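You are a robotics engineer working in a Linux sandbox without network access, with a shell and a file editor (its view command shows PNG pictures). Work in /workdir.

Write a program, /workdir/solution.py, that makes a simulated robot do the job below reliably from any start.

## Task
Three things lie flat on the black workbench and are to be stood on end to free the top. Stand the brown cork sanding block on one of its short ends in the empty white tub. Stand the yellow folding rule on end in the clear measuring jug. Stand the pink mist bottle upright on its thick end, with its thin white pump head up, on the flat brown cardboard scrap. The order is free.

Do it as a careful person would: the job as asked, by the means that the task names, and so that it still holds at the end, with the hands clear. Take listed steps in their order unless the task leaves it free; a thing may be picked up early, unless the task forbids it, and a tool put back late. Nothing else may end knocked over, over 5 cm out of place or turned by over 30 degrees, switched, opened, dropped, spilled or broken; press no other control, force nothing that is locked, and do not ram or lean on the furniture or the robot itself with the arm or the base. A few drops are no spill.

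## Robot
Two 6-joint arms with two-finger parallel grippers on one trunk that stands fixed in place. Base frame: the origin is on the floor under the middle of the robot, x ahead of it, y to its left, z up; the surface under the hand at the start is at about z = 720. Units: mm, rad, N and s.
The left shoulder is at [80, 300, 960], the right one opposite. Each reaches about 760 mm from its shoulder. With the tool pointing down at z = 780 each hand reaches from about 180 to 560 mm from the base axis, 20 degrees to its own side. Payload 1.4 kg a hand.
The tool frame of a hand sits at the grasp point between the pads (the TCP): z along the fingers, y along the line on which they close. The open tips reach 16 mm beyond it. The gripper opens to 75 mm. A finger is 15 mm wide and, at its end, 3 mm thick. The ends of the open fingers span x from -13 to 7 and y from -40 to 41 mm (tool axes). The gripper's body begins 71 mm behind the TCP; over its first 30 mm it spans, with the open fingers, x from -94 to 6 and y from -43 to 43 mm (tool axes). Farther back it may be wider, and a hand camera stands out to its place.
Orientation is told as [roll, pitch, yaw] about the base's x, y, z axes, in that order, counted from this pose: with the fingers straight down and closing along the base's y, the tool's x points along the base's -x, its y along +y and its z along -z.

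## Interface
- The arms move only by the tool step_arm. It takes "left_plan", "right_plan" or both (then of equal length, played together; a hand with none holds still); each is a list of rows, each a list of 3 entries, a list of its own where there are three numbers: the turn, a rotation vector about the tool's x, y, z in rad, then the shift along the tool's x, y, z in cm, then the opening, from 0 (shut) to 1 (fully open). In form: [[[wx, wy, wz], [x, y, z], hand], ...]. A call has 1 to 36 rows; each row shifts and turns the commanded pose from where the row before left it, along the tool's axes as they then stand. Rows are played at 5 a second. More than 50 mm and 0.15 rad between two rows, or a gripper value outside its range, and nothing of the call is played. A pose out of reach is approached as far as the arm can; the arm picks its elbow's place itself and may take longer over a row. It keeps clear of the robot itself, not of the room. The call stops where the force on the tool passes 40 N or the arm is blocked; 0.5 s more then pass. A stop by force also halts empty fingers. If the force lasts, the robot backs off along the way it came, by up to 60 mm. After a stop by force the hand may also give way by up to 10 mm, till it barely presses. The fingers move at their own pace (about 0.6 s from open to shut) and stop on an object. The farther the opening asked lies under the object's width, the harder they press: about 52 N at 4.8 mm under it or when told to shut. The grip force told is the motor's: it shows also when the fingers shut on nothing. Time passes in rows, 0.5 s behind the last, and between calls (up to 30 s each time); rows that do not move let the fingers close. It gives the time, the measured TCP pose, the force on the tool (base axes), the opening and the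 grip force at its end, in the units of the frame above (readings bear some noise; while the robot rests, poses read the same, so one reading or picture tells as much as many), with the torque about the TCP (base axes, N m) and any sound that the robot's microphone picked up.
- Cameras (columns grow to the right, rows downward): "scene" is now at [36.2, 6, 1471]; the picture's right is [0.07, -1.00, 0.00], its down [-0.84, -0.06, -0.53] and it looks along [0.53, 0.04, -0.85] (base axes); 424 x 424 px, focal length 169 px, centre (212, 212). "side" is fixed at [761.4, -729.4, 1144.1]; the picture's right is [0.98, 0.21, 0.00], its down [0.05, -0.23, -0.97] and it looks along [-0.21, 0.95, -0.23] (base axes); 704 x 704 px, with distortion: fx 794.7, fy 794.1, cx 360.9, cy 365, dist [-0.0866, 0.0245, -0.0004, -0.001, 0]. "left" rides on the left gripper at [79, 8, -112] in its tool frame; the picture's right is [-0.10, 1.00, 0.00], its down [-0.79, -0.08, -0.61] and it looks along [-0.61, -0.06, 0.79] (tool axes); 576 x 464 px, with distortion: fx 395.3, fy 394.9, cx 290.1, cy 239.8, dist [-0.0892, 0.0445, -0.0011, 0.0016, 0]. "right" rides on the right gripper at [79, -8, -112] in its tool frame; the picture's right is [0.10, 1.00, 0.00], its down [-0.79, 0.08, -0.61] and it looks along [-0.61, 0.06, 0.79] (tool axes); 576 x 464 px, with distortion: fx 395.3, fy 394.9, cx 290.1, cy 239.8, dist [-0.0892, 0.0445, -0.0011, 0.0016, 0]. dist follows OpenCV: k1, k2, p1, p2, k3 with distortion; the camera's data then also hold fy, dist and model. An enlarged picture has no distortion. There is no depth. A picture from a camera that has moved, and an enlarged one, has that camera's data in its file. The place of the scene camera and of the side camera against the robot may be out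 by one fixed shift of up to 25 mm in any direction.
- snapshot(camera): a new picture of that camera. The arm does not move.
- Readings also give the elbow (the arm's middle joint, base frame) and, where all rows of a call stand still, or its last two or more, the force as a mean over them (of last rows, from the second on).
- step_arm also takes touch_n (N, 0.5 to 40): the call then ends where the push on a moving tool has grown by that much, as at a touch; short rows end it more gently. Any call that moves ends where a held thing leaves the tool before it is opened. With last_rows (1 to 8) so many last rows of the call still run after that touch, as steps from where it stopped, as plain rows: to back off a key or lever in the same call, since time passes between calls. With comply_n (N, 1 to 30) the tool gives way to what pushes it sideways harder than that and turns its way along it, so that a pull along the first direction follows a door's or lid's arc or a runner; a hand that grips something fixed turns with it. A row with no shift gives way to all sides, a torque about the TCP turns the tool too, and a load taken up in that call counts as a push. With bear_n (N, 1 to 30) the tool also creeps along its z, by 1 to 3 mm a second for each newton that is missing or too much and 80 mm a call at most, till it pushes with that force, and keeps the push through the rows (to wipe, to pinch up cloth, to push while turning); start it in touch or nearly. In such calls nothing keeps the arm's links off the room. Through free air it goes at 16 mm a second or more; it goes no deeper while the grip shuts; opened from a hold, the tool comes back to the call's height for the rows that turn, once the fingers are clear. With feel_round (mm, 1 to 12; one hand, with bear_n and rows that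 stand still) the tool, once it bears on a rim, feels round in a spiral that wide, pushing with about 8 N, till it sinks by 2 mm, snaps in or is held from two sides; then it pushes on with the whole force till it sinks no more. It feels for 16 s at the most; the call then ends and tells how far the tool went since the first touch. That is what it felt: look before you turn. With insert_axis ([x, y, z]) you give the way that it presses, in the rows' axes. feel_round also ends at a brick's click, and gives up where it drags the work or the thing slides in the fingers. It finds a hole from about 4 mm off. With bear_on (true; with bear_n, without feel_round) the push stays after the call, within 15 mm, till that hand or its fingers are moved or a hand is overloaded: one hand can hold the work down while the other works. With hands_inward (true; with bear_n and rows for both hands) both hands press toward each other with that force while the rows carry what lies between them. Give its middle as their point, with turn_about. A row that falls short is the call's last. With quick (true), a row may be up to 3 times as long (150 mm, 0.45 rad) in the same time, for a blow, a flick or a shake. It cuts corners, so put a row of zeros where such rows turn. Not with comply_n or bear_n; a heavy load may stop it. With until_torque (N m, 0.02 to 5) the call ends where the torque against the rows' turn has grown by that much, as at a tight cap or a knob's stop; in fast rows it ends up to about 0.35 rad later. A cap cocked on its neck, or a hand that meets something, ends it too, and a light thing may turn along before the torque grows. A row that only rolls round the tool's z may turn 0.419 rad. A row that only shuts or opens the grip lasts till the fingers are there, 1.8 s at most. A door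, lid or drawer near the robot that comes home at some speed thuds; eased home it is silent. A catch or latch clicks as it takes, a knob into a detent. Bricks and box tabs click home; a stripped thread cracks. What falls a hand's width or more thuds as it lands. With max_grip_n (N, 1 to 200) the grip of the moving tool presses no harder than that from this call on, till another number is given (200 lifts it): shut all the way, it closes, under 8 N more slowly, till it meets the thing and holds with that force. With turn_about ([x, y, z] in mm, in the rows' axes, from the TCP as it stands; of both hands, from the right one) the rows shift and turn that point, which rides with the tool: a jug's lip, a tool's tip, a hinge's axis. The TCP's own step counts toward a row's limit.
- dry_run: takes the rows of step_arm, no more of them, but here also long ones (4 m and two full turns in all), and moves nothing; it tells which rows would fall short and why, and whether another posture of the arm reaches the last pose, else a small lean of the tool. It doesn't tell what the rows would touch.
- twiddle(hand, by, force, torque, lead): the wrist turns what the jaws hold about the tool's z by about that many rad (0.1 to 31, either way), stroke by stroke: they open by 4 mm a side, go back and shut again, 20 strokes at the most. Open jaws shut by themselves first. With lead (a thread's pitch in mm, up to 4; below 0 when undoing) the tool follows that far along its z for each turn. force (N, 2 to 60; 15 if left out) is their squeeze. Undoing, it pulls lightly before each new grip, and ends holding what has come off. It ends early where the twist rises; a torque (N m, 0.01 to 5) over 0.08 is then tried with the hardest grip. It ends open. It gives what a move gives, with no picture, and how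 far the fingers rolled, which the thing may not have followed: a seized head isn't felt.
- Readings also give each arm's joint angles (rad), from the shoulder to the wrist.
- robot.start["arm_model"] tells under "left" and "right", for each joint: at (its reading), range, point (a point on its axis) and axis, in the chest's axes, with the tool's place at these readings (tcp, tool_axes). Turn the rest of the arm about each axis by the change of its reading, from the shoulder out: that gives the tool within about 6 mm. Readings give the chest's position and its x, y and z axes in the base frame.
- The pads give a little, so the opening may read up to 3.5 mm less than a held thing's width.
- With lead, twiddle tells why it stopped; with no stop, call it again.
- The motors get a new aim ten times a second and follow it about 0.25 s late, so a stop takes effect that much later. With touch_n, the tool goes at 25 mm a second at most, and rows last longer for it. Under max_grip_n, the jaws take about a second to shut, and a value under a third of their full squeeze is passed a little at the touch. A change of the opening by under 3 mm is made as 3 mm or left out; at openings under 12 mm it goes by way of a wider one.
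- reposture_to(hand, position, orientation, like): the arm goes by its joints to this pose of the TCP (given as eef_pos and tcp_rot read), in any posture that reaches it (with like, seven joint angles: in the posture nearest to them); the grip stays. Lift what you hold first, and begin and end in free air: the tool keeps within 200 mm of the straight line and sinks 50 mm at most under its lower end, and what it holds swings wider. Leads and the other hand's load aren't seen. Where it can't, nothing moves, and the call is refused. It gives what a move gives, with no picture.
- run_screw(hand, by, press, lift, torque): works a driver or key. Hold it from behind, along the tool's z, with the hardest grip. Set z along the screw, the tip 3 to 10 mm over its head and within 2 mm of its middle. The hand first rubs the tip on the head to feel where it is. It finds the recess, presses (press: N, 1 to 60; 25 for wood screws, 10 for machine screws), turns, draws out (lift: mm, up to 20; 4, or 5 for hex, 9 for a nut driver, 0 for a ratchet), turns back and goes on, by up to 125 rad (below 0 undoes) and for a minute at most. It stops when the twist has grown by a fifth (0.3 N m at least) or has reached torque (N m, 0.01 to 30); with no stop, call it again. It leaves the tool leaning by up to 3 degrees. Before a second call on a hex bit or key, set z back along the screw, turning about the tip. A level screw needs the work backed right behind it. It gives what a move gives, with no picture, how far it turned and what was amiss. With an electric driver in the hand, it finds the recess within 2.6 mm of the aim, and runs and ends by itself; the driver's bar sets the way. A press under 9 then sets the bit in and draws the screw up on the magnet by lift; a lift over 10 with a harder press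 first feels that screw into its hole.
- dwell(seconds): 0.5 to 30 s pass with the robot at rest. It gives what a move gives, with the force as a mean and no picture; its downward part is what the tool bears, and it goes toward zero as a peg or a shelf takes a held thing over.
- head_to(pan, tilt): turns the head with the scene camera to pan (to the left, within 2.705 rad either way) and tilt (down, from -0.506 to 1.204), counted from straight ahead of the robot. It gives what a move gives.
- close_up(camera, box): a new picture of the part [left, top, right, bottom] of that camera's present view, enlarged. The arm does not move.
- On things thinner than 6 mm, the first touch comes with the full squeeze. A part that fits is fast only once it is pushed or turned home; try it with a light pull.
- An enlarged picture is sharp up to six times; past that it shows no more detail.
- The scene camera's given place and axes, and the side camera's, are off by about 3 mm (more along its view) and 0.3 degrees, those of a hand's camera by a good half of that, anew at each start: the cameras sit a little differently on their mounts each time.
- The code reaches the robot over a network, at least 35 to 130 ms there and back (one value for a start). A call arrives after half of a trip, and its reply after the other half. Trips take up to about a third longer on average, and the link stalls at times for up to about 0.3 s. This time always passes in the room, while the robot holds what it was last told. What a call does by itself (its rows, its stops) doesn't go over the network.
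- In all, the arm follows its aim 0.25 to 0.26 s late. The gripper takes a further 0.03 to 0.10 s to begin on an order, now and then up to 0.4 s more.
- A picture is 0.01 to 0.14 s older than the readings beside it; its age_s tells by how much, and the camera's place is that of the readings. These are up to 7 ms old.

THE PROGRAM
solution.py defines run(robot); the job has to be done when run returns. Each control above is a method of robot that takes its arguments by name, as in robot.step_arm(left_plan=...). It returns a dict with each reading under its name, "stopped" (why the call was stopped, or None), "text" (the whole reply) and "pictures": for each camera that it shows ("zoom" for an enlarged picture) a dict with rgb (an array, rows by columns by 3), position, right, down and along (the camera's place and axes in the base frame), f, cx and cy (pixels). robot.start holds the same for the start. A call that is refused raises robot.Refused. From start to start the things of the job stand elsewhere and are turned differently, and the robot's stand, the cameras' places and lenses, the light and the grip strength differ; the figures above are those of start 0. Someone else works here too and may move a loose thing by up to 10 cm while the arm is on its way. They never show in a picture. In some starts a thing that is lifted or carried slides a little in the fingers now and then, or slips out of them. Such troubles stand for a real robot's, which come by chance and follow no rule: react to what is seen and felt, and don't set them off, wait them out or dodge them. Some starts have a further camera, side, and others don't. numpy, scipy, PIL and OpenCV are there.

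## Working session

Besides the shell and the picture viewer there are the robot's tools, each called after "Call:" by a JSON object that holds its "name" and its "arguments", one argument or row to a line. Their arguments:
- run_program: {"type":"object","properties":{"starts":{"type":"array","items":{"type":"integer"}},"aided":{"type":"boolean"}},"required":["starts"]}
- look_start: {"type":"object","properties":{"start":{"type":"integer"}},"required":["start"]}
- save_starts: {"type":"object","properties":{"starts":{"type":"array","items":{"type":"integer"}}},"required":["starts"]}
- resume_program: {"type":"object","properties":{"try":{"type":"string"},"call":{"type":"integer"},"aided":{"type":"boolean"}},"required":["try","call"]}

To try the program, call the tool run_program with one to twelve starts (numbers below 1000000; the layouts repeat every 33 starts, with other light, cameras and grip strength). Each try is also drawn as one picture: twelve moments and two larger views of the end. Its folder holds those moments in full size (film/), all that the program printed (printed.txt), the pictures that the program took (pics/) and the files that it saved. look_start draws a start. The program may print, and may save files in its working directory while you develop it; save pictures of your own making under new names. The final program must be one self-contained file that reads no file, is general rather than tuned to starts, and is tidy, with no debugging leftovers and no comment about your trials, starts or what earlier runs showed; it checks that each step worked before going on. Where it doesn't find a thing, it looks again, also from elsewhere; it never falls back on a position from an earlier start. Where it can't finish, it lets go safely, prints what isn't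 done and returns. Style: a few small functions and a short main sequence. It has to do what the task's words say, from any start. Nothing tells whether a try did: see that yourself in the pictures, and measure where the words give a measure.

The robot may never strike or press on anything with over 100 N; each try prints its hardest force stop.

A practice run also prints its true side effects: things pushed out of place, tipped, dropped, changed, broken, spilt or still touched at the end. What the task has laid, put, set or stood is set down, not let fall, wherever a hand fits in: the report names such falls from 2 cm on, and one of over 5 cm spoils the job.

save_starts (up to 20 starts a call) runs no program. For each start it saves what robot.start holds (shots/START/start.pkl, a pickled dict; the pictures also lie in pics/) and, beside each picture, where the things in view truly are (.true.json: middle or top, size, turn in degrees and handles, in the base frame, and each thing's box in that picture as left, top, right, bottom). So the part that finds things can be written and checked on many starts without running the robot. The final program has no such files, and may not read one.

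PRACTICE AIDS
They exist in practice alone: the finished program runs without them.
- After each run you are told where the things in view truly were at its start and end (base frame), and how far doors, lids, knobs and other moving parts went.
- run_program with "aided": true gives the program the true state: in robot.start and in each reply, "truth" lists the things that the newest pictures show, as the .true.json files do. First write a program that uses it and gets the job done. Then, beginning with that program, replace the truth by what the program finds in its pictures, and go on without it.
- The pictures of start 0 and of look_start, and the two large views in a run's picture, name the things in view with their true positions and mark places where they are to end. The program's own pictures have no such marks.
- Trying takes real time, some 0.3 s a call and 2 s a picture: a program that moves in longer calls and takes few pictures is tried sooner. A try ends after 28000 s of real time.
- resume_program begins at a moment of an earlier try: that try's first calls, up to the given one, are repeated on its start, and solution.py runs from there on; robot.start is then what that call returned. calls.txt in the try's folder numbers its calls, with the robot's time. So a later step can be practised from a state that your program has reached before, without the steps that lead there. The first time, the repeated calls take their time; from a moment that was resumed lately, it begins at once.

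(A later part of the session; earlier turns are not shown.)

```bash
cd /workdir; ls; wc -l src/*.py debug.py; cat src/a_geometry.py src/b_things.py
```

```text
ba.py
ba_005_start23.pkl
ba_005_start4.pkl
base.py
build.sh
debug.py
ds.py
e1.py
e2.py
err.pkl
err.py
fit0.py
fr.py
grip.py
kin.py
layouts.png
m.png
mw.py
old
p1.txt
p2.txt
pics
plot.py
probe_err.py
reach.py
runs
sag.pkl
shots
solution.py
src
start0
t1.py
t_20.py
t_col.py
t_err.py
t_err2.py
t_find.py
t_fing.py
t_fing2.py
t_fr.py
t_fr2.py
t_hand.py
t_hov.py
t_jug.py
t_map.py
t_plan.py
t_sag.py
t_sag2.py
t_sag3.py
tab.py
vv.py
  142 src/a_geometry.py
  228 src/b_things.py
  214 src/c_belief.py
  208 src/d_room.py
  117 src/e_cell.py
  295 src/f_steps.py
   85 debug.py
 1289 total
"""Stand the sanding block in the tub, the folding rule in the jug and the mist bottle on the cardboard.

The things are found by fitting their outlines to pictures.  The same fits calibrate the scene camera and
the arms' joint offsets.  A planner picks an arm and a grasp that allow both the pick and the quarter
turn; where there is none, the thing is first laid down again at a handier place.
Lengths are mm, angles rad, poses 4 x 4 matrices in the base frame.
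"""
import copy
from collections import namedtuple

import cv2
import numpy as np
from scipy.ndimage import distance_transform_edt, map_coordinates
from scipy.spatial.transform import Rotation

rad = np.radians
X, Y, Z = 0, 1, 2
BENCH = 720.0
JOBS = {'block': 'tub', 'rule': 'jug', 'bottle': 'cardboard'}


class Setback(Exception):
    """A step did not work out."""


# ---------------------------------------------------------------- poses

def shift(x=0.0, y=0.0, z=0.0):
    pose = np.zeros(np.broadcast(x, y, z).shape + (4, 4)) + np.eye(4)
    pose[..., X, 3], pose[..., Y, 3], pose[..., Z, 3] = x, y, z
    return pose


def turn(axis, angle):
    pose = np.zeros(np.shape(angle) + (4, 4)) + np.eye(4)
    i, j = (axis + 1) % 3, (axis + 2) % 3
    pose[..., i, i] = pose[..., j, j] = np.cos(angle)
    pose[..., j, i] = np.sin(angle)
    pose[..., i, j] = -pose[..., j, i]
    return pose


def nudge(six):
    """The pose with this shift and rotation vector."""
    pose = shift(*six[:3])
    pose[:3, :3] = cv2.Rodrigues(np.array(six[3:], float))[0]
    return pose


def difference(start, end):
    """Shift and rotation vector from one pose to another, in the axes of the first."""
    step = np.linalg.inv(start) @ end
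    return np.r_[step[:3, 3], Rotation.from_matrix(step[:3, :3]).as_rotvec()]


def apply(pose, points):
    return points @ np.swapaxes(pose[..., :3, :3], -1, -2) + pose[..., None, :3, 3]


def heading(pose):
    return np.arctan2(pose[Y, X], pose[X, X])


def square(x, y, reach):
    return x - reach, x + reach, y - reach, y + reach


def product(*values):
    return [a.ravel() for a in np.meshgrid(*values, indexing='ij')]


# ---------------------------------------------------------------- the arms
# Joint values: base yaw, rise of the upper arm, elbow bend, wrist pitch, wrist yaw, roll.

SIDE = {'left': 1, 'right': -1}
UPPER_ARM, FOREARM, WRIST = 264.0, 252.2, 74.0
TCP = np.array([44.0, 0.0, 166.3])
LOWEST, HIGHEST = rad([-100, -20, 9, -72, -80, -116]), rad([100, 130, 150, 100, 80, 116])
FRICTION = rad([0.17, 0.68, 0.42, 0.27, 0.32, 0.28])
FULL_OPENING, TIP = 75.0, 16.0

# The robot as balls (x, y, z, radius); a finger's y counts from its pad.
FINGER = np.array([[3, 2, 13, 3], [-2, 2, 13, 3], [4, 3, 0, 4], [-9, 4, 0, 5], [6, 4, -18, 5], [-19, 7, -16, 7],
                   [10, 7, -40, 8], [-36, 10, -38, 10], [10, 9, -62, 10], [-60, 14, -58, 14], [-84, 18, -66, 16]])
PALM = np.array([[x, y, -86, 18] for x in (-10, -78) for y in (-27, 27)])
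MOTOR = np.array([[-44, 0, z, 32] for z in (-115, -150, -185)])
HAND_CAMERA = np.array([[15, 0, -114, 10], [50, 0, -114, 12], [93, 0, -114, 22]])
KNUCKLE = np.array([[0, 0, 0, 40], [WRIST, 0, 62, 40]])
LINK = np.array([[x, 0, 15, 45] for x in (-10, 60, 130, 200)])


def carried(pose, balls):
    centres = apply(pose, balls[:, :3])
    return np.concatenate([centres, np.broadcast_to(balls[:, 3:], centres.shape[:-1] + (1,))], -1)


def finger_balls(opening):
    finger = FINGER + [0, opening / 2, 0, 0]
    return [finger, finger * [1, -1, 1, 1]]


class Arm:
    """The kinematics of an arm whose joints stand at their readings plus an offset."""

    def __init__(self, hand, offset=0.0, drift=0.0):
        self.side, self.offset = SIDE[hand], offset
        self.shoulder = np.array([60.0, 300.0 * self.side, 960.0]) + drift

    def frames(self, joints):
        """Poses of upper arm, forearm, wrist and tool."""
        yaw, rise, bend, pitch, swing, roll = np.moveaxis(joints + self.offset, -1, 0)
        upper = shift(*self.shoulder) @ turn(Z, yaw) @ shift(20) @ turn(Y, -rise)
        fore = upper @ shift(UPPER_ARM) @ turn(Y, bend)
        wrist = fore @ shift(FOREARM) @ turn(Y, pitch)
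        tool = wrist @ shift(WRIST) @ turn(Z, swing) @ turn(Y, np.pi / 2) @ turn(Z, roll) @ shift(*TCP)
        return upper, fore, wrist, tool

    def tool(self, joints):
        return self.frames(joints)[-1]

    def solve(self, pose):
        """Joint readings for a tool pose; the elbow comes out straight where it is out of reach."""
        centre = pose[..., :3, 3] - pose[..., :3, :3] @ TCP - self.shoulder
        yaw = np.arctan2(centre[..., Y], centre[..., X])
        local = turn(Z, -yaw) @ pose
        swing = np.arcsin(np.clip(local[..., Y, Z], -1, 1))
        pitch = np.arctan2(-local[..., Z, Z], local[..., X, Z])
        roll = np.arctan2(local[..., Y, X], local[..., Y, Y])
        out = np.hypot(centre[..., X], centre[..., Y]) - 20 - WRIST * np.cos(pitch)
        up = centre[..., Z] + WRIST * np.sin(pitch)
        bend = np.arccos(np.clip((out ** 2 + up ** 2 - UPPER_ARM ** 2 - FOREARM ** 2) / (2 * UPPER_ARM * FOREARM), -1, 1))
        rise = np.arctan2(up, out) + np.arctan2(FOREARM * np.sin(bend), UPPER_ARM + FOREARM * np.cos(bend))
        return np.stack([yaw, rise, bend, pitch + rise - bend, swing, roll], -1) - self.offset

    def parts(self, joints, opening):
        """The balls of each part of the arm, the fingers first."""
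        upper, fore, wrist, tool = self.frames(joints)
        on_tool = [*finger_balls(opening), PALM, MOTOR, HAND_CAMERA + [0, 5 * self.side, 0, 0]]
        links = [carried(wrist, KNUCKLE), carried(fore, LINK), carried(upper, LINK[2:])]
        return [carried(tool, part) for part in on_tool] + links


# ---------------------------------------------------------------- the things
# A box's x runs along its length (the bottle's toward its thick end); a vessel's x points to its handle.

BOXES = {'block': (110, 62, 30), 'rule': (235, 17, 34), 'bottle': (104, 34, 34), 'cardboard': (110, 70, 4)}
CHAMFER = {'block': (1.5, 1.5, 1.5), 'rule': (4, 3, 0.1), 'bottle': (2, 2, 2), 'cardboard': (0.1, 0.1, 0.1)}
VESSELS = {'tub': (49.5, 55.0, 100.0), 'jug': (50.0, 59.5, 145.0)}  # radius at foot and rim, height
FLOOR = BENCH + 4  # the top of the cardboard and the vessels' bottoms
PUMP_HEAD = np.array([[-62, 0, 0, 12], [-82, 0, 0, 10]])
HANDLE = np.array([[72, 0, 58, 11], [90, 0, 52, 11], [92, 0, 25, 11], [92, 0, -2, 11], [90, 0, -24, 11]])
EXTRAS = {'bottle': PUMP_HEAD, 'jug': HANDLE}
NAMES = ('tub', 'block', 'rule', 'bottle', 'jug', 'cardboard')


# How far a thing's pose may be off: shifts and turns.
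LYING = np.r_[12, 12, 0.3, rad([0.1, 0.1, 8])]
TUMBLED = np.r_[12, 12, 6, rad([8, 8, 8])]
STANDING = np.r_[15, 15, 1, rad([8, 8, 25])]
IN_HAND = np.r_[2, 0.5, 2, rad([0.7, 1.5, 0.7])]
ASKEW = np.r_[3, 2, 3, rad([5, 3, 3])]
SLIDING = np.r_[7, 0.5, 7, rad([0.7, 12, 0.7])]


class Thing:
    """Its pose is anchor @ nudge(correction) @ rest; while it is held, the tool takes the anchor's place."""

    def __init__(self, name, rolled=False):
        self.name, self.rolled = name, rolled
        self.anchor = self.rest = self.spread = self.holder = None
        if name in VESSELS:
            foot, rim, height = VESSELS[name]
            self.size = np.array([2 * rim, 2 * rim, height])
            angle, top = product(rad(np.arange(0, 360, 10)), [0, 1])
            radius = np.where(top, rim, foot)
            self.corners = np.stack([radius * np.cos(angle), radius * np.sin(angle), (top - 0.5) * height], -1)
        else:
            order = [X, Z, Y] if rolled else [X, Y, Z]
            self.size, cut = np.array(BOXES[name], float)[order], np.array(CHAMFER[name])[order]
            signs = np.stack(product([-1, -0.6, 0.6, 1], [-1, 1], [-1, 1]), -1)
            self.corners = np.vstack([signs * (self.size / 2 - cut * (1 - keep)) for keep in np.eye(3)])

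    def placed(self, anchor, rest, spread, holder=None):
        thing = copy.copy(self)
        thing.anchor, thing.rest, thing.spread, thing.holder = anchor, rest, spread, holder
        return thing

    def laid(self, x, y, yaw, spread=LYING):
        return self.placed(shift(x, y, BENCH), turn(Z, yaw) @ shift(z=self.size[Z] / 2), spread)

    def stood(self, pose):
        foot = self.foot(pose)
        return self.placed(shift(*foot[:2], FLOOR), shift(*-foot) @ pose, STANDING)

    def foot(self, pose):
        """The middle of the lower end."""
        return pose[:3, 3] - pose[:3, X] * np.sign(pose[Z, X]) * self.size[X] / 2

    def sides(self):
        """The thing itself and, where that differs, the same on its other long side."""
        return [self, Thing(self.name, not self.rolled)] if self.name in ('block', 'rule') else [self]

    def balls(self):
        """Balls that fill a box-shaped thing."""
        radius = self.size.min() / 2
        spans = [np.linspace(radius - s / 2, s / 2 - radius, int(np.ceil(s / 35 + 0.7)) if s > 2 * radius else 1)
                 for s in self.size]
        corners = np.stack(product(*np.outer(self.size / 2 - 2, [-1, 1]), [2]), -1)
        return np.vstack([np.stack(product(*spans, [radius]), -1), corners, *EXTRAS.get(self.name, ())])

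    def distance(self, points):
        """From points in the thing's own axes to its surface; a vessel is hollow."""
        if self.name in VESSELS:
            foot, rim, height = VESSELS[self.name]
            wall = foot + (rim - foot) * np.clip(points[..., Z] / height + 0.5, 0, 1) - 1
            gap = np.hypot(np.hypot(points[..., X], points[..., Y]) - wall, np.maximum(points[..., Z] - height / 2, 0)) - 1
        else:
            beyond = np.abs(points) - self.size / 2
            gap = np.linalg.norm(np.maximum(beyond, 0), axis=-1) + np.minimum(beyond.max(-1), 0)
        for ball in EXTRAS.get(self.name, ()):
            gap = np.minimum(gap, np.linalg.norm(points - ball[:3], axis=-1) - ball[3])
        return gap


# ---------------------------------------------------------------- pictures

def colour_gains(camera, rgb):
    """Channel gains that undo a camera's colour cast, judged from white things or, close by, from the bench."""
    pixels = rgb.reshape(-1, 3).astype(float)
    low, high, tone = (130, 245, [1, 1, 1]) if camera == 'scene' else (15, 90, [1.04, 0.98, 0.98])
    pixels = pixels[(pixels.min(1) > low) & (pixels.max(1) < high) & (pixels.min(1) > 0.77 * pixels.max(1))]
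    if len(pixels) < 500:
        return np.ones(3)
    return tone / np.median(pixels / pixels.mean(1, keepdims=True), axis=0)


def sample(image, pixels):
    """Bilinear values of an image; NaN outside it."""
    return map_coordinates(image, np.moveaxis(pixels[..., ::-1] - 0.5, -1, 0), order=1, cval=np.nan)


def between(value, low, high, soft):
    return np.clip(np.minimum(value - low, high - value) / soft + 1, 0, 1)


class View:
    """One picture with its camera and the arms' readings."""

    def __init__(self, camera, picture, gains, joints, openings):
        self.camera, self.picture, self.joints, self.openings = camera, picture, joints, openings
        self.pose = shift(*picture['position'])
        self.pose[:3, :3] = np.transpose([picture['right'], picture['down'], picture['along']])
        self.rgb = cv2.GaussianBlur((picture['rgb'] * gains).astype(np.float32), (0, 0), 0.7)
        self.shape = self.rgb.shape[:2]
        r, g, b = np.moveaxis(cv2.GaussianBlur(self.rgb, (0, 0), 1.0), -1, 0)
        self.light = (r + g + b) / 3
        scale = np.minimum(self.light + 15, 330 - 0.85 * self.light)  # colours pale in the highlights
        self.warm, self.green = (r - b) / scale, (g - (r + b) / 2) / scale

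    def project(self, pose, points):
        """Pixels of points, seen with the camera at this pose; NaN behind it."""
        local = (points - pose[:3, 3]) @ pose[:3, :3]
        depth = np.where(local[..., Z] > 5, local[..., Z], np.nan)
        x, y = local[..., X] / depth, local[..., Y] / depth
        k1, k2, p1, p2, k3 = self.picture.get('dist', np.zeros(5))
        r2 = np.minimum(x * x + y * y, 1.5)
        gain = 1 + r2 * (k1 + r2 * (k2 + r2 * k3))
        x, y = x * gain + 2 * p1 * x * y + p2 * (r2 + 2 * x * x), y * gain + p1 * (r2 + 2 * y * y) + 2 * p2 * x * y
        return np.stack([self.picture['f'] * x + self.picture['cx'],
                         self.picture.get('fy', self.picture['f']) * y + self.picture['cy']], -1)

    def cover(self, pose, parts, margin):
        """Mask of the pixels that these convex groups of balls take up."""
        mask = np.zeros(self.shape, np.uint8)
        ring = np.stack([np.cos(np.arange(8) * np.pi / 4), np.sin(np.arange(8) * np.pi / 4)], -1)
        for balls in parts:
            pixels, depth = self.project(pose, balls[:, :3]), (balls[:, :3] - pose[:3, 3]) @ pose[:3, Z]
            if np.isfinite(pixels).all():
                radii = (balls[:, 3] + margin) * self.picture['f'] / depth
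                outline = (pixels[:, None] + radii[:, None, None] * ring).reshape(-1, 2)
                cv2.fillConvexPoly(mask, cv2.convexHull(np.clip(outline, -9999, 9999).astype(np.int32)), 1)
        return mask.astype(np.float32)

    def tint(self, name):
        """An image in which the thing stands out from what lies around it by 0.2 or more."""
        warm, green, light = {'block': (1, -0.5, 0.12), 'rule': (0.3, 0.7, 0.2), 'bottle': (-0.3, -2, 0.3),
                              'cardboard': (0.6, 0.6, 0.45), 'tub': (-0.2, 0, 0.3), 'jug': (-0.3, 0.5, 0.45)}[name]
        return warm * self.warm + green * self.green + light * np.log(self.light + 8)

    def likeness(self, name):
        """How well each pixel's colour suits the thing, from 0 to 1."""
        warm, green, light = {'block': ((0.25, 0.85), (-0.06, 0.08), (45, 255)),
                              'rule': ((0.25, 1.1), (0.13, 0.45), (35, 255)),
                              'bottle': ((-0.2, 0.1), (-0.3, -0.05), (60, 255)),
                              'cardboard': ((0.07, 0.36), (0.0, 0.09), (10, 140)),
                              'tub': ((-0.15, 0.08), (-0.03, 0.05), (110, 270)),
                              'jug': ((-0.22, 0.05), (-0.07, 0.06), (45, 150))}[name]
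        return (between(self.warm, *warm, 0.1) * between(self.green, *green, 0.04)
                * between(np.log(self.light + 1), *np.log(light), 0.4))


def outline_samples(corners, pixels, spacing):
    """Points spread along the silhouette of a convex thing, and the outward directions in the picture."""
    hull = cv2.convexHull(pixels.astype(np.float32), returnPoints=False)[:, 0]
    following = np.roll(hull, -1)
    sides = pixels[following] - pixels[hull]
    lengths = np.linalg.norm(sides, axis=1)
    ends = np.cumsum(lengths)
    along = np.linspace(0, ends[-1], int(np.clip(ends[-1] / spacing, 20, 600)), endpoint=False) + 1e-3
    side = np.searchsorted(ends, along)
    left = ((ends[side] - along) / lengths[side])[:, None]
    normals = sides[side, ::-1] * [1, -1] / lengths[side, None]
    normals *= np.sign(((pixels[hull[side]] - pixels.mean(0)) * normals).sum(1, keepdims=True))
    return corners[hull[side]] * left + corners[following[side]] * (1 - left), normals


def find_edges(view, tint, pixels, normals, reach):
    """How far along each normal the thing ends in the picture; NaN where it shows no edge."""
    steps = np.arange(-reach - 4, reach + 4.1, 0.5)
    lines = (pixels[:, None, None] + steps[:, None, None] * normals[:, None, None]
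             + np.array([-2, 0, 2])[:, None] * (normals[:, ::-1] * [1, -1])[:, None, None])
    profile = sample(tint, lines).mean(-1)
    drop = np.nan_to_num(profile[:, :-8] - profile[:, 8:])
    rough = steps[4:-4][drop.argmax(1)]
    colour = np.stack([sample(view.rgb[..., c], lines).mean(-1) for c in range(3)], -1)
    change = np.nan_to_num(((colour[:, :-4] - colour[:, 4:]) ** 2).sum(-1))
    weight = change ** 2 * (np.abs(steps[2:-2] - rough[:, None] + 0.5) <= 2.5)
    return np.where(drop.max(1) > 0.05, weight @ steps[2:-2] / (weight.sum(1) + 1e-9), np.nan)


def search(view, camera, hidden, thing, area, yaws=None):
    """The (score, x, y, yaw) at which a thing lying within the area best explains the picture."""
    tint, like = view.tint(thing.name), view.likeness(thing.name)
    tint[hidden > 0] = like[hidden > 0] = np.nan
    length, width, height = thing.size
    x, y = product(np.arange(area[0], area[1], 5.0), np.arange(area[2], area[3], 5.0))
    promising = sample(cv2.blur(np.nan_to_num(like, nan=0.5), (5, 5)),
                       view.project(camera, np.stack([x, y, 0 * x + BENCH + height * 0.7], -1))) > 0.4
    places = shift(x, y, BENCH)[promising][::1 + promising.sum() // 6000]
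    if thing.name in VESSELS:
        foot, rim, _ = VESSELS[thing.name]
        normals = turn(Z, rad(np.arange(0, 360, 12)))[:, :3, X]
        low, high, yaws = normals * foot, normals * rim, [0.0]
    else:
        along, side = product(np.linspace(-0.42, 0.42, 2 + int(length / 30)), [-1, 1])
        across, end = product([-0.25, 0.25], [-1, 1])
        low = high = np.r_[np.c_[along, side / 2, 0 * side], np.c_[end / 2, across, 0 * end]] * thing.size
        normals = np.r_[np.c_[0 * side, side, 0 * side], np.c_[end, 0 * end, 0 * end]]
        yaws = np.linspace(0, np.pi, int(length / 5), endpoint=False) if yaws is None else yaws
    best = (0.0, 0.0, 0.0, 0.0)
    for yaw in yaws if len(places) else ():
        poses, outward = places @ turn(Z, yaw), apply(turn(Z, yaw), normals)
        facing = ((camera[:3, 3] - apply(poses, low)) * outward).sum(-1, keepdims=True) > 0
        edge = np.where(facing, apply(poses, low), apply(poses, high + [0, 0, height]))
        inner, outer = view.project(camera, edge - 5 * outward), view.project(camera, edge + 5 * outward)
        evidence = np.clip((sample(tint, inner) - sample(tint, outer)) / 0.2, 0, 1) * (0.3 + 0.7 * sample(like, inner))
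        score = np.nansum(evidence, 1) / (0.7 * np.isfinite(evidence).sum(1) + 0.3 * len(normals))
        best = max(best, (score.max(), *places[score.argmax(), :2, 3], yaw))
    return best


def find_slit(view, camera):
    """Where across the tool the dark slit between the shut fingers shows, for a camera pose in the tool's axes."""
    across = np.arange(-6, 6, 0.1)
    points = np.stack(np.broadcast_arrays(8, across[:, None], np.arange(-46, -33)), -1)
    light = np.log(sample(view.light, view.project(camera, points)).mean(1) + 5)
    darkness = np.convolve(np.median(light) - light, np.ones(23) / 23, 'same')
    return across[darkness.argmax()] if darkness.max() > 0.3 else 0.0
```

```bash
cd /workdir; cat src/c_belief.py src/d_room.py
```

```text
# ---------------------------------------------------------------- estimation

SCENE_ERROR = np.r_[12, 12, 12, rad([0.3, 0.3, 0.3])]
JOINT_ERROR = rad([0.5, 0.45, 0.6, 2.2, 1.7, 2.8])
JOINT_PLAY = rad([0.15, 0.2, 0.25, 0.4, 0.25, 0.4])  # the part of the joints' error that changes with the posture
GOOD_FIT = 0.6  # the share of an outline that has to lie on edges


class Belief:
    """One Gaussian over six numbers for each name."""

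    def __init__(self, names):
        self.slots = {name: np.arange(6 * i, 6 * i + 6) for i, name in enumerate(names)}
        self.mean, self.cov = np.zeros(6 * len(names)), np.eye(6 * len(names))

    def __getitem__(self, name):
        return self.mean[self.slots[name]]

    def forget(self, name, spread, keep=0.0):
        slot = self.slots[name]
        self.mean[slot] *= keep
        self.cov[slot] *= keep
        self.cov[:, slot] *= keep
        self.cov[slot, slot] += (1 - keep ** 2) * spread ** 2

    def prior(self, names):
        index = np.concatenate([self.slots[name] for name in names])
        return index, self.mean[index], self.cov[np.ix_(index, index)]

    def adopt(self, names, mean, cov):
        """Take over a better estimate for some names; the others follow as far as they are correlated."""
        index, old_mean, old_cov = self.prior(names)
        gain = np.linalg.solve(old_cov, self.cov[index]).T
        self.mean = self.mean + gain @ (mean - old_mean)
        cov = self.cov + gain @ (cov - old_cov) @ gain.T
        self.cov = (cov + cov.T) / 2


def refine(misses, start, mean, cov, noise, tolerance):
    """Robust least squares with a Gaussian prior; gives the estimate and its covariance."""
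    information, probes = np.linalg.inv(cov), np.sqrt(np.diag(cov)) * 1e-3
    estimate = start
    for _ in range(2):
        miss = misses(estimate)
        slope = np.stack([(misses(estimate + step) - miss) / step.sum() for step in np.diag(probes)], 1)
        slope, miss = np.nan_to_num(slope), np.nan_to_num(miss, nan=1e3)
        step = np.zeros_like(estimate)
        for _ in range(4):
            weighted = slope.T / (1 + ((miss + slope @ step) / tolerance) ** 2) / noise ** 2
            total = weighted @ slope + information
            step = -np.linalg.solve(total, weighted @ miss + information @ (estimate - mean))
        estimate = estimate + step
    return estimate, np.linalg.inv(total)


class Model:
    """What is known about the cameras, the arms and the things."""

    def __init__(self, joints):
        self.belief = Belief(['scene', *SIDE, *(hand + ' play' for hand in SIDE), *NAMES])
        self.belief.forget('scene', SCENE_ERROR)
        for hand in SIDE:
            self.belief.forget(hand, JOINT_ERROR)
            self.belief.forget(hand + ' play', JOINT_PLAY)
        self.home, self.joints = joints, dict(joints)
        self.things, self.mounts, self.clutter = {}, {}, None

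    def arm(self, hand, state=None):
        """The true arm.  In the home posture the readings tell the TCP's place rightly, whatever the offsets."""
        state, home = state or self.belief, self.home[hand]
        drift = (Arm(hand).tool(home) - Arm(hand, state[hand]).tool(home))[:3, 3]
        return Arm(hand, state[hand] + state[hand + ' play'], drift)

    def tool(self, hand, state=None):
        return self.arm(hand, state).tool(self.joints[hand])

    def camera(self, view, state=None):
        if view.camera == 'scene':
            return view.pose @ nudge((state or self.belief)['scene'])
        return self.arm(view.camera, state).tool(view.joints[view.camera]) @ self.mounts[view.camera]

    def pose(self, name, state=None):
        thing = self.things[name]
        anchor = self.tool(thing.holder, state) if thing.holder else thing.anchor
        return anchor @ nudge((state or self.belief)[name]) @ thing.rest

    def hold(self, name):
        """The pose of the tool in the axes of the thing that it holds."""
        return np.linalg.solve(self.pose(name), self.tool(self.things[name].holder))

    def stands(self, name):
        return name in self.things and abs(self.pose(name)[Z, X]) > 0.7

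    def put(self, thing):
        self.things[thing.name] = thing
        self.belief.forget(thing.name, thing.spread)

    def take_up(self, name, hand, width, spread):
        """Let a thing go along with a hand; unless it is wedged askew, the pads have squared it up."""
        in_hand = np.linalg.solve(self.tool(hand), self.pose(name))
        if width < self.things[name].size[Y] + 1:
            in_hand = nudge([0, 0, 0, *np.cross(in_hand[:3, Y] * np.sign(in_hand[Y, Y]), [0, 1, 0])]) @ in_hand
            in_hand[Y, 3] = 0
        self.put(self.things[name].placed(None, in_hand, spread, hand))

    def hidden(self, view, ignore=()):
        """Mask of the pixels that show the robot or a known thing."""
        parts = []
        for hand in SIDE:
            own = self.arm(hand).parts(view.joints[hand], view.openings[hand])
            parts += own[:4] if hand == view.camera else own
        for name, thing in self.things.items():
            if name not in ignore:
                parts.append(carried(self.pose(name), np.c_[thing.corners, np.zeros(len(thing.corners))]))
                parts += [carried(self.pose(name), EXTRAS[name])] if name in EXTRAS else []
        return view.cover(self.camera(view), parts, 5 if view.camera == 'scene' else 2)

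    def fit(self, view, name, seen_at=None):
        """Fit a thing's outline to a picture.  A good fit is learnt from and gives its quality, any other 0."""
        thing, tint, eye = self.things[name], view.tint(name), self.camera(view)[:3, 3]
        far = {other: np.linalg.norm(self.pose(other)[:3, 3] - eye) for other in self.things}
        inside = self.stands(name) and not thing.holder
        hidden = self.hidden(view, [other for other in far if far[other] >= far[name] or inside and other == JOBS[name]])
        lowest = BENCH + 75 if inside and name == 'block' else 0
        hands = {view.camera, thing.holder} & set(SIDE)
        names = [name, *hands, *(hand + ' play' for hand in hands)] + ['scene'] * (view.camera == 'scene')
        _, mean, cov = self.belief.prior(names)
        mean, cov = np.r_[mean, 0], np.pad(cov, (0, 1)) + np.diag(np.r_[0 * mean, 0.5])  # last: the edges' bias

        def state(values):
            return dict(zip(names, values[:-1].reshape(-1, 6)))

        def pixels(values, points):
            return view.project(self.camera(view, state(values)), apply(self.pose(name, state(values)), points))

        def misses(values):
            return ((pixels(values, points) - edges) * normals).sum(1) + values[-1]

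        self.quality = self.surprise = 0
        values, corners = mean, thing.corners[np.isfinite(pixels(mean, thing.corners)).all(1)]
        if seen_at is not None:
            wanted = view.project(self.camera(view), apply(seen_at, corners))
            values, _ = refine(lambda v: (pixels(v, corners) - wanted).ravel(), mean, mean, cov, 5, 100)
        for reach in (24, 14, 8, 5, 3)[0 if far[name] < 250 else 1:]:
            corners = corners[np.isfinite(pixels(values, corners)).all(1)]
            if len(corners) < 16:
                return 0
            points, normals = outline_samples(corners, pixels(values, corners), 5)
            at = pixels(values, points)
            shown = (sample(hidden, at) == 0) & (sample(hidden, at + 4 * normals) == 0)
            shown &= apply(self.pose(name, state(values)), points)[:, Z] > lowest
            if shown.sum() < np.clip(len(points) / 5, 12, 40):
                return 0
            found = find_edges(view, tint, at[shown], normals[shown], reach)
            good = np.isfinite(found)
            if good.sum() < 8:
                return 0
            points, normals = points[shown][good], normals[shown][good]
            edges = at[shown][good] + found[good, None] * normals
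            values, spread = refine(misses, values, mean, cov, np.sqrt(good.sum() / 15), reach / 3)
        quality = (np.abs(misses(values)) < (2.8 if far[name] < 250 else 1.8)).sum() / shown.sum()
        surprise = (values - mean) @ np.linalg.solve(cov, values - mean)
        self.quality, self.surprise = quality, surprise
        if quality < GOOD_FIT or surprise > 30:
            return 0
        self.belief.adopt(names, values[:-1], spread[:-1, :-1])
        return quality - surprise / 100

    def choose(self, guesses):
        """Of several (merit, view, thing), take over the one that fits best; False if none fits."""
        trials = []
        for merit, view, thing in guesses:
            trial = copy.copy(self)
            trial.things, trial.belief = dict(self.things), copy.deepcopy(self.belief)
            trial.put(thing)
            quality = trial.fit(view, thing.name)
            trials += [(merit + quality, trial, view, thing)] if quality else []
        if trials:
            _, trial, view, thing = max(trials, key=lambda tried: tried[0])
            self.things, self.belief = trial.things, trial.belief
            if thing.name in EXTRAS and not (thing.holder or self.stands(thing.name)):
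                self.face(view, thing.name)
        return bool(trials)

    def track(self, view, name, doubt=12):
        """Look for a thing where it should be and around there; tells 'seen', 'moved' or None."""
        thing, pose, close = self.things[name], self.pose(name), view.camera != 'scene'
        if self.stands(name):
            return 'seen' if self.fit(view, name) else None
        camera, hidden = self.camera(view), self.hidden(view, NAMES if close else [name])
        x, y, yaw = *pose[:2, 3], heading(pose)
        here = search(view, camera, hidden, thing, square(x, y, doubt), yaw + rad([-6, -3, 0, 3, 6]))
        elsewhere = [(search(view, camera, hidden, shape, square(x, y, 130)), shape)
                     for shape in (thing.sides() if close else [thing])]
        if self.choose((score, view, shape.laid(*place)) for (score, *place), shape in elsewhere
                       if score > max(0.72, here[0] + (0.1 if shape is thing else 0.2))):
            return 'moved'
        seen_at = shift(*here[1:3], pose[Z, 3]) @ turn(Z, yaw if name in VESSELS else here[3])
        fits = here[0] > 0.4 and self.fit(view, name, seen_at) or self.fit(view, name)
        return 'seen' if fits or here[0] > 0.7 else None

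    def face(self, view, name):
        """Turn the bottle or the jug in the model so that its head or handle lies where the picture shows it."""
        thing, pose, camera = self.things[name], self.pose(name), self.camera(view)
        yaws = rad([0, 180] if name == 'bottle' else np.arange(0, 360, 4))
        light = np.log(cv2.GaussianBlur(view.rgb[..., 1], (0, 0), 1.2) + 15)
        spine = view.project(camera, apply(pose @ turn(Z, yaws), EXTRAS[name][:, :3]))
        across = np.diff(spine, axis=1)[..., ::-1] * [1, -1]
        across *= 16 * view.picture['f'] / np.linalg.norm(pose[:3, 3] - camera[:3, 3]) / np.linalg.norm(across, axis=-1)[..., None]
        middle, left, right = (sample(light, np.linspace(spine[:, :-1], spine[:, 1:], 4) + side * across) for side in (0, 1, -1))
        contrast = np.nan_to_num(middle - np.maximum(left, right))
        thing.rest = thing.rest @ turn(Z, yaws[np.clip(contrast, -0.2, 0.3).sum((0, 2)).argmax()])


# ---------------------------------------------------------------- free space

MAP_X, MAP_Y, MAP_STEP = (150, 950), (-700, 800), 5
LOW_CLUTTER = BENCH + 55
STAND_EDGE, STAND_TOP = 165.0, 900.0


def map_clutter(model, views):
    """Maps of the distance to low and to tall clutter: all that is bright or coloured and no known thing."""
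    x, y, z = np.meshgrid(np.arange(*MAP_X, MAP_STEP), np.arange(*MAP_Y, MAP_STEP), BENCH + np.arange(15, 216, 10),
                          indexing='ij')
    filled = np.full(x.shape, np.nan)
    for view in views:
        stuff = ((view.rgb.max(-1) > 115) | (np.ptp(view.rgb, axis=-1) > 28)).astype(np.float32)
        hidden = model.hidden(view) > 0
        stuff = cv2.morphologyEx(np.where(hidden, 0, stuff), cv2.MORPH_OPEN, np.ones((4, 4)))
        stuff = cv2.morphologyEx(stuff, cv2.MORPH_CLOSE, np.ones((5, 5)))
        stuff[hidden] = np.nan
        filled = np.fmax(filled, sample(stuff, view.project(model.camera(view), np.stack([x, y, z], -1))))
    low = filled[..., 0] > 0.5
    columns = low & ~(filled < 0.5).any(-1) & ((filled > 0.5).sum(-1) >= 18)
    count, patches = cv2.connectedComponents(low.astype(np.uint8))
    tall = (np.bincount(patches[columns], minlength=count) >= 4)[patches]
    return [distance_transform_edt(~cells) * MAP_STEP for cells in (low, tall)]


def clearance(model, balls, skip=()):
    """The least gap between each group of balls and the robot's stand, the clutter and the things."""
    points = balls[..., :3]
    cell = (points[..., :2] - [MAP_X[0], MAP_Y[0]]) / MAP_STEP
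    row, column = np.moveaxis(np.clip(cell.round().astype(int), 0, np.array(model.clutter[0].shape) - 1), -1, 0)
    gap = np.minimum(np.hypot(model.clutter[0][row, column], np.maximum(points[..., Z] - LOW_CLUTTER, 0)),
                     model.clutter[1][row, column])
    gap = np.minimum(gap, np.hypot(np.maximum(points[..., X] - STAND_EDGE, 0), np.maximum(points[..., Z] - STAND_TOP, 0)))
    for name in set(model.things) - set(skip):
        thing, pose = model.things[name], model.pose(name)
        near = np.abs(points - pose[:3, 3]).max(-1) < thing.size.max() / 2 + 90
        gap[near] = np.minimum(gap[near], thing.distance((points[near] - pose[:3, 3]) @ pose[:3, :3]))
    return (gap - balls[..., 3]).min(-1)


def height_above_bench(balls):
    return (balls[..., Z] - balls[..., 3]).min(-1) - BENCH


# ---------------------------------------------------------------- planning

COMFORT = rad([10, 10, 35, 12, 25, 12])  # the distance from the joints' limits that counts as ample
PAD = 12.0  # from the TCP to the spot near the tips by which grasps are laid out
BACK_OFF = 45.0
RAISE = rad([0, 8, 0, 0, 0, 0])
DETOUR = 1.2  # the cost of laying a thing down on the way
INSETS = {'block': (20, 16, 12), 'rule': (36, 28, 20), 'bottle': (36, 27, 18)}  # of a grasp from the top end
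Plan = namedtuple('Plan', 'cost hand hold direct')


def strain(margin, least, ample):
    """Nothing for an ample margin, 1 for the least one, and infinite below that."""
    return np.where(margin < least, np.inf, np.clip((ample - margin) / (ample - least), 0, None) ** 2)


def opening_for(thing):
    return min(FULL_OPENING, thing.size[Y] + 30)


def arm_cost(model, hand, name, joints):
    """The cost of each run of postures at a thing, by nearness to the joints' limits and to obstacles."""
    cost = strain(np.minimum(joints - LOWEST, HIGHEST - joints), 0, COMFORT).max(-2).sum(-1)
    able = np.isfinite(cost)
    parts = model.arm(hand).parts(joints[able], opening_for(model.things[name]))
    fingers, body = np.concatenate(parts[:2], -2), np.concatenate(parts[2:], -2)
    finger_gap = np.minimum(clearance(model, fingers, [name]), 3 * height_above_bench(fingers))
    body_gap = np.minimum(clearance(model, body, [name]), height_above_bench(body))
    cost[able] += strain(finger_gap.min(-1), 0, 12) + strain(body_gap.min(-1), 4, 30)
    return cost


def grasps(thing, direct):
    """Tool poses in a thing's axes and their costs.  Direct grasps are near the top end; the others may lean."""
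    length, width, height = thing.size
    if direct:
        flip, pitch, inset = product([0] if thing.name == 'bottle' else [0, np.pi], rad(np.arange(-10, 51, 5)),
                                     INSETS[thing.name])
        along, roll = inset - length / 2, 0 * flip
        cost = 0.75 * (inset / max(inset) - 1) ** 2 + 0.2 * ((pitch - rad(15)) / rad(30)) ** 2
    else:
        flip, pitch, along, roll = product([0, np.pi], rad(np.arange(-50, 51, 5)),
                                           np.linspace(-1, 1, 5) * (length / 2 - 22), rad(np.arange(-25, 26, 5)))
        cost = 0.3 * (along / 100) ** 2 + 0.3 * (pitch / rad(45)) ** 2 + (roll / rad(24)) ** 2
    aim = turn(X, roll) @ turn(Y, -pitch) @ turn(X, np.pi) @ shift(z=-PAD)
    opening = opening_for(thing)
    drop = -BENCH - height_above_bench(carried(aim, np.vstack(finger_balls(opening))))
    level = np.maximum(drop + 5 - height / 2, height / 2 - 24)
    bite = height / 2 - level + drop - np.abs(np.sin(roll)) * (opening + width) / 2  # of the upper finger
    holds = turn(Z, flip) @ shift(along, 0, level) @ aim
    camera = carried(holds, HAND_CAMERA)
    return holds, cost + strain(bite, 5, 16) + strain((thing.distance(camera[..., :3]) - camera[..., 3]).min(-1), 5, 20)


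def pick_cost(model, hand, name, tools):
    joints = model.arm(hand).solve(np.stack([tools, shift(z=25) @ tools, tools @ shift(z=-BACK_OFF)], -3))
    return arm_cost(model, hand, name, np.concatenate([joints, joints[..., -1:, :] + RAISE], -2))


def withdrawn(tool):
    return shift(z=22) @ tool @ shift(z=-BACK_OFF)


def ways_to_stand(model, hand, name, holds):
    """For each hold, runs of tool poses from above the goal down to it, and their costs."""
    thing, goal, arm = model.things[name], JOBS[name], model.arm(hand)
    centre = model.pose(goal)[:2, 3]
    nearer, lean, drop = {'block': ([0, 5], [0], [0, 5, 10]), 'rule': ([0, 8, 16, 24], [0, 8, 16], [0]),
                          'bottle': ([0, 8], [0], [0])}[name]
    swing, nearer, lean, drop = (v[:, None] for v in product(rad(np.arange(-50, 51, 10)), nearer, rad(lean), drop))
    share = np.linspace(1, 0, 5)
    rise = drop + share * (model.things[goal].size[Z] + 18 - drop)
    feet = (shift(*centre, FLOOR) @ turn(Z, np.arctan2(*(centre - arm.shoulder[:2])[::-1])) @ shift(-nearer, 0, rise)
            @ turn(Z, swing) @ turn(Y, -lean * share))
    upright = shift(z=thing.size[X] / 2) @ turn(Y, np.sign(holds[:, X, X]) * np.pi / 2)
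    upright = turn(Z, -np.arctan2((upright @ holds)[:, Y, Z], (upright @ holds)[:, X, Z])) @ upright
    poses = feet @ upright[:, None, None]
    tools = poses @ holds[:, None, None]
    cost = arm_cost(model, hand, name, arm.solve(np.concatenate([tools, withdrawn(tools[:, :, -1:])], 2)))
    able = np.isfinite(cost)
    cost[able] += strain(clearance(model, carried(poses[able], thing.balls()), [name, 'cardboard']).min(-1), 3, 16)
    return tools, cost + (0.1 * (swing / rad(40)) ** 2 + 0.01 * nearer + 0.7 * lean + 0.04 * drop)[:, 0]


def handy_spots(model, name, direct_grasps):
    """Free places to lay a thing, each with the cost of standing it up from there."""
    thing = model.things[name]
    x, y, yaw = product(np.arange(300, 561, 40), np.arange(-200, 441, 40), rad(np.arange(0, 360, 15)))
    spots = shift(x, y, BENCH + thing.size[Z] / 2) @ turn(Z, yaw)
    balls = carried(spots, thing.balls())
    crowding = strain(np.minimum(clearance(model, balls, [name]), balls[..., X].min(-1) - 230), 12, 40)
    spots, crowding = spots[np.isfinite(crowding)], crowding[np.isfinite(crowding)]
    onward = np.full(len(spots), 20.0)
    for cost, hand, hold, _ in sorted(direct_grasps, key=lambda plan: plan.cost)[:24:2]:
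        onward = np.minimum(onward, cost + pick_cost(model, hand, name, spots @ hold))
    return spots, crowding + onward


def ways_to_lay(model, hand, name, holds, spots):
    """For each hold, runs of tool poses from above a free place down to it, and their costs."""
    places, cost = spots
    best = np.argsort(cost + 1e-4 * np.linalg.norm(places[:, :3, 3] - model.pose(name)[:3, 3], axis=1))[:250]
    tools = places[best] @ holds[:, None]
    return shift(z=np.array([30.0, 15.0, 0.0])) @ tools[:, :, None], cost[best] + pick_cost(model, hand, name, tools)


def direct_grasps(model, name):
    """Plans for all the grasps from which the thing can be stood at its goal, costed without the pick."""
    holds, cost = grasps(model.things[name], True)
    return [Plan(total, hand, hold, True) for hand in SIDE
            for total, hold in zip(cost + ways_to_stand(model, hand, name, holds)[1].min(1), holds) if total < np.inf]


def plan_pick(model, name):
    """The best way to pick a thing up: to stand it at once, or else to lay it somewhere handier."""
    pose, direct = model.pose(name), direct_grasps(model, name)
    if not direct:
        raise Setback(f'there is no room to reach the {JOBS[name]}')
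    plans = [plan._replace(cost=plan.cost + pick_cost(model, plan.hand, name, pose @ plan.hold[None])[0])
             for plan in direct]
    if min(plan.cost for plan in plans) > min(plan.cost for plan in direct) + DETOUR:
        spots = handy_spots(model, name, direct)
        holds, awkward = grasps(model.things[name], False)
        for hand in SIDE:
            cost = awkward + pick_cost(model, hand, name, pose @ holds)
            best = np.argsort(cost)[:20]
            total = DETOUR + cost[best] + ways_to_lay(model, hand, name, holds[best], spots)[1].min(1, initial=np.inf)
            plans.append(Plan(total.min(), hand, holds[best[total.argmin()]], False))
    plan = min(plans, key=lambda plan: plan.cost)
    if plan.cost == np.inf:
        raise Setback(f'no hand can get at the {name}')
    return plan


def held_by(model, hand):
    return [name for name, thing in model.things.items() if thing.holder == hand]


def route(model, hand, end, opening):
    """Joint values that lead to the end clear of everything, by way of another posture if need be."""
    start, arm = model.joints[hand], model.arm(hand)
    held = held_by(model, hand)

    def gaps(joints):
        loads = [carried(arm.tool(joints) @ np.linalg.inv(model.hold(name)), model.things[name].balls()) for name in held]
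        balls = np.concatenate(arm.parts(joints, opening) + loads, -2)
        return np.minimum(clearance(model, balls, held), height_above_bench(balls))

    random = np.random.default_rng(0)
    vias = start + (end - start) * random.uniform(0, 1, (400, 1))
    vias += (random.normal(size=(400, 6)) * rad([12, 12, 15, 20, 10, 15]) + 2 * RAISE) * random.uniform(0, 1.6, (400, 1))
    vias = np.vstack([(start + end) / 2, np.clip(vias, LOWEST + COMFORT / 2, HIGHEST - COMFORT / 2)])
    paths = np.concatenate([np.linspace(start, vias, 14, axis=1), np.linspace(vias, end, 14, axis=1)], 1)
    gap = gaps(paths)
    from_ends = [np.abs(paths - joints).max(-1) for joints in (start, end)]
    wanted = np.minimum(np.minimum(gap[0, 0] + 120 * from_ends[0], gap[0, -1] + 120 * from_ends[1]), 50)
    cost = (np.maximum(wanted - gap, 0).max(1) / 10) ** 2 + np.linalg.norm(np.diff(paths, axis=1), axis=-1).sum(1)
    best = cost.argmin()
    if gap[best].min() < min(4, gap[0, 0] - 2, gap[0, -1] - 2):
        raise Setback(f'the {hand} arm has no free way')
    return [vias[best], end] if best else [end]
```

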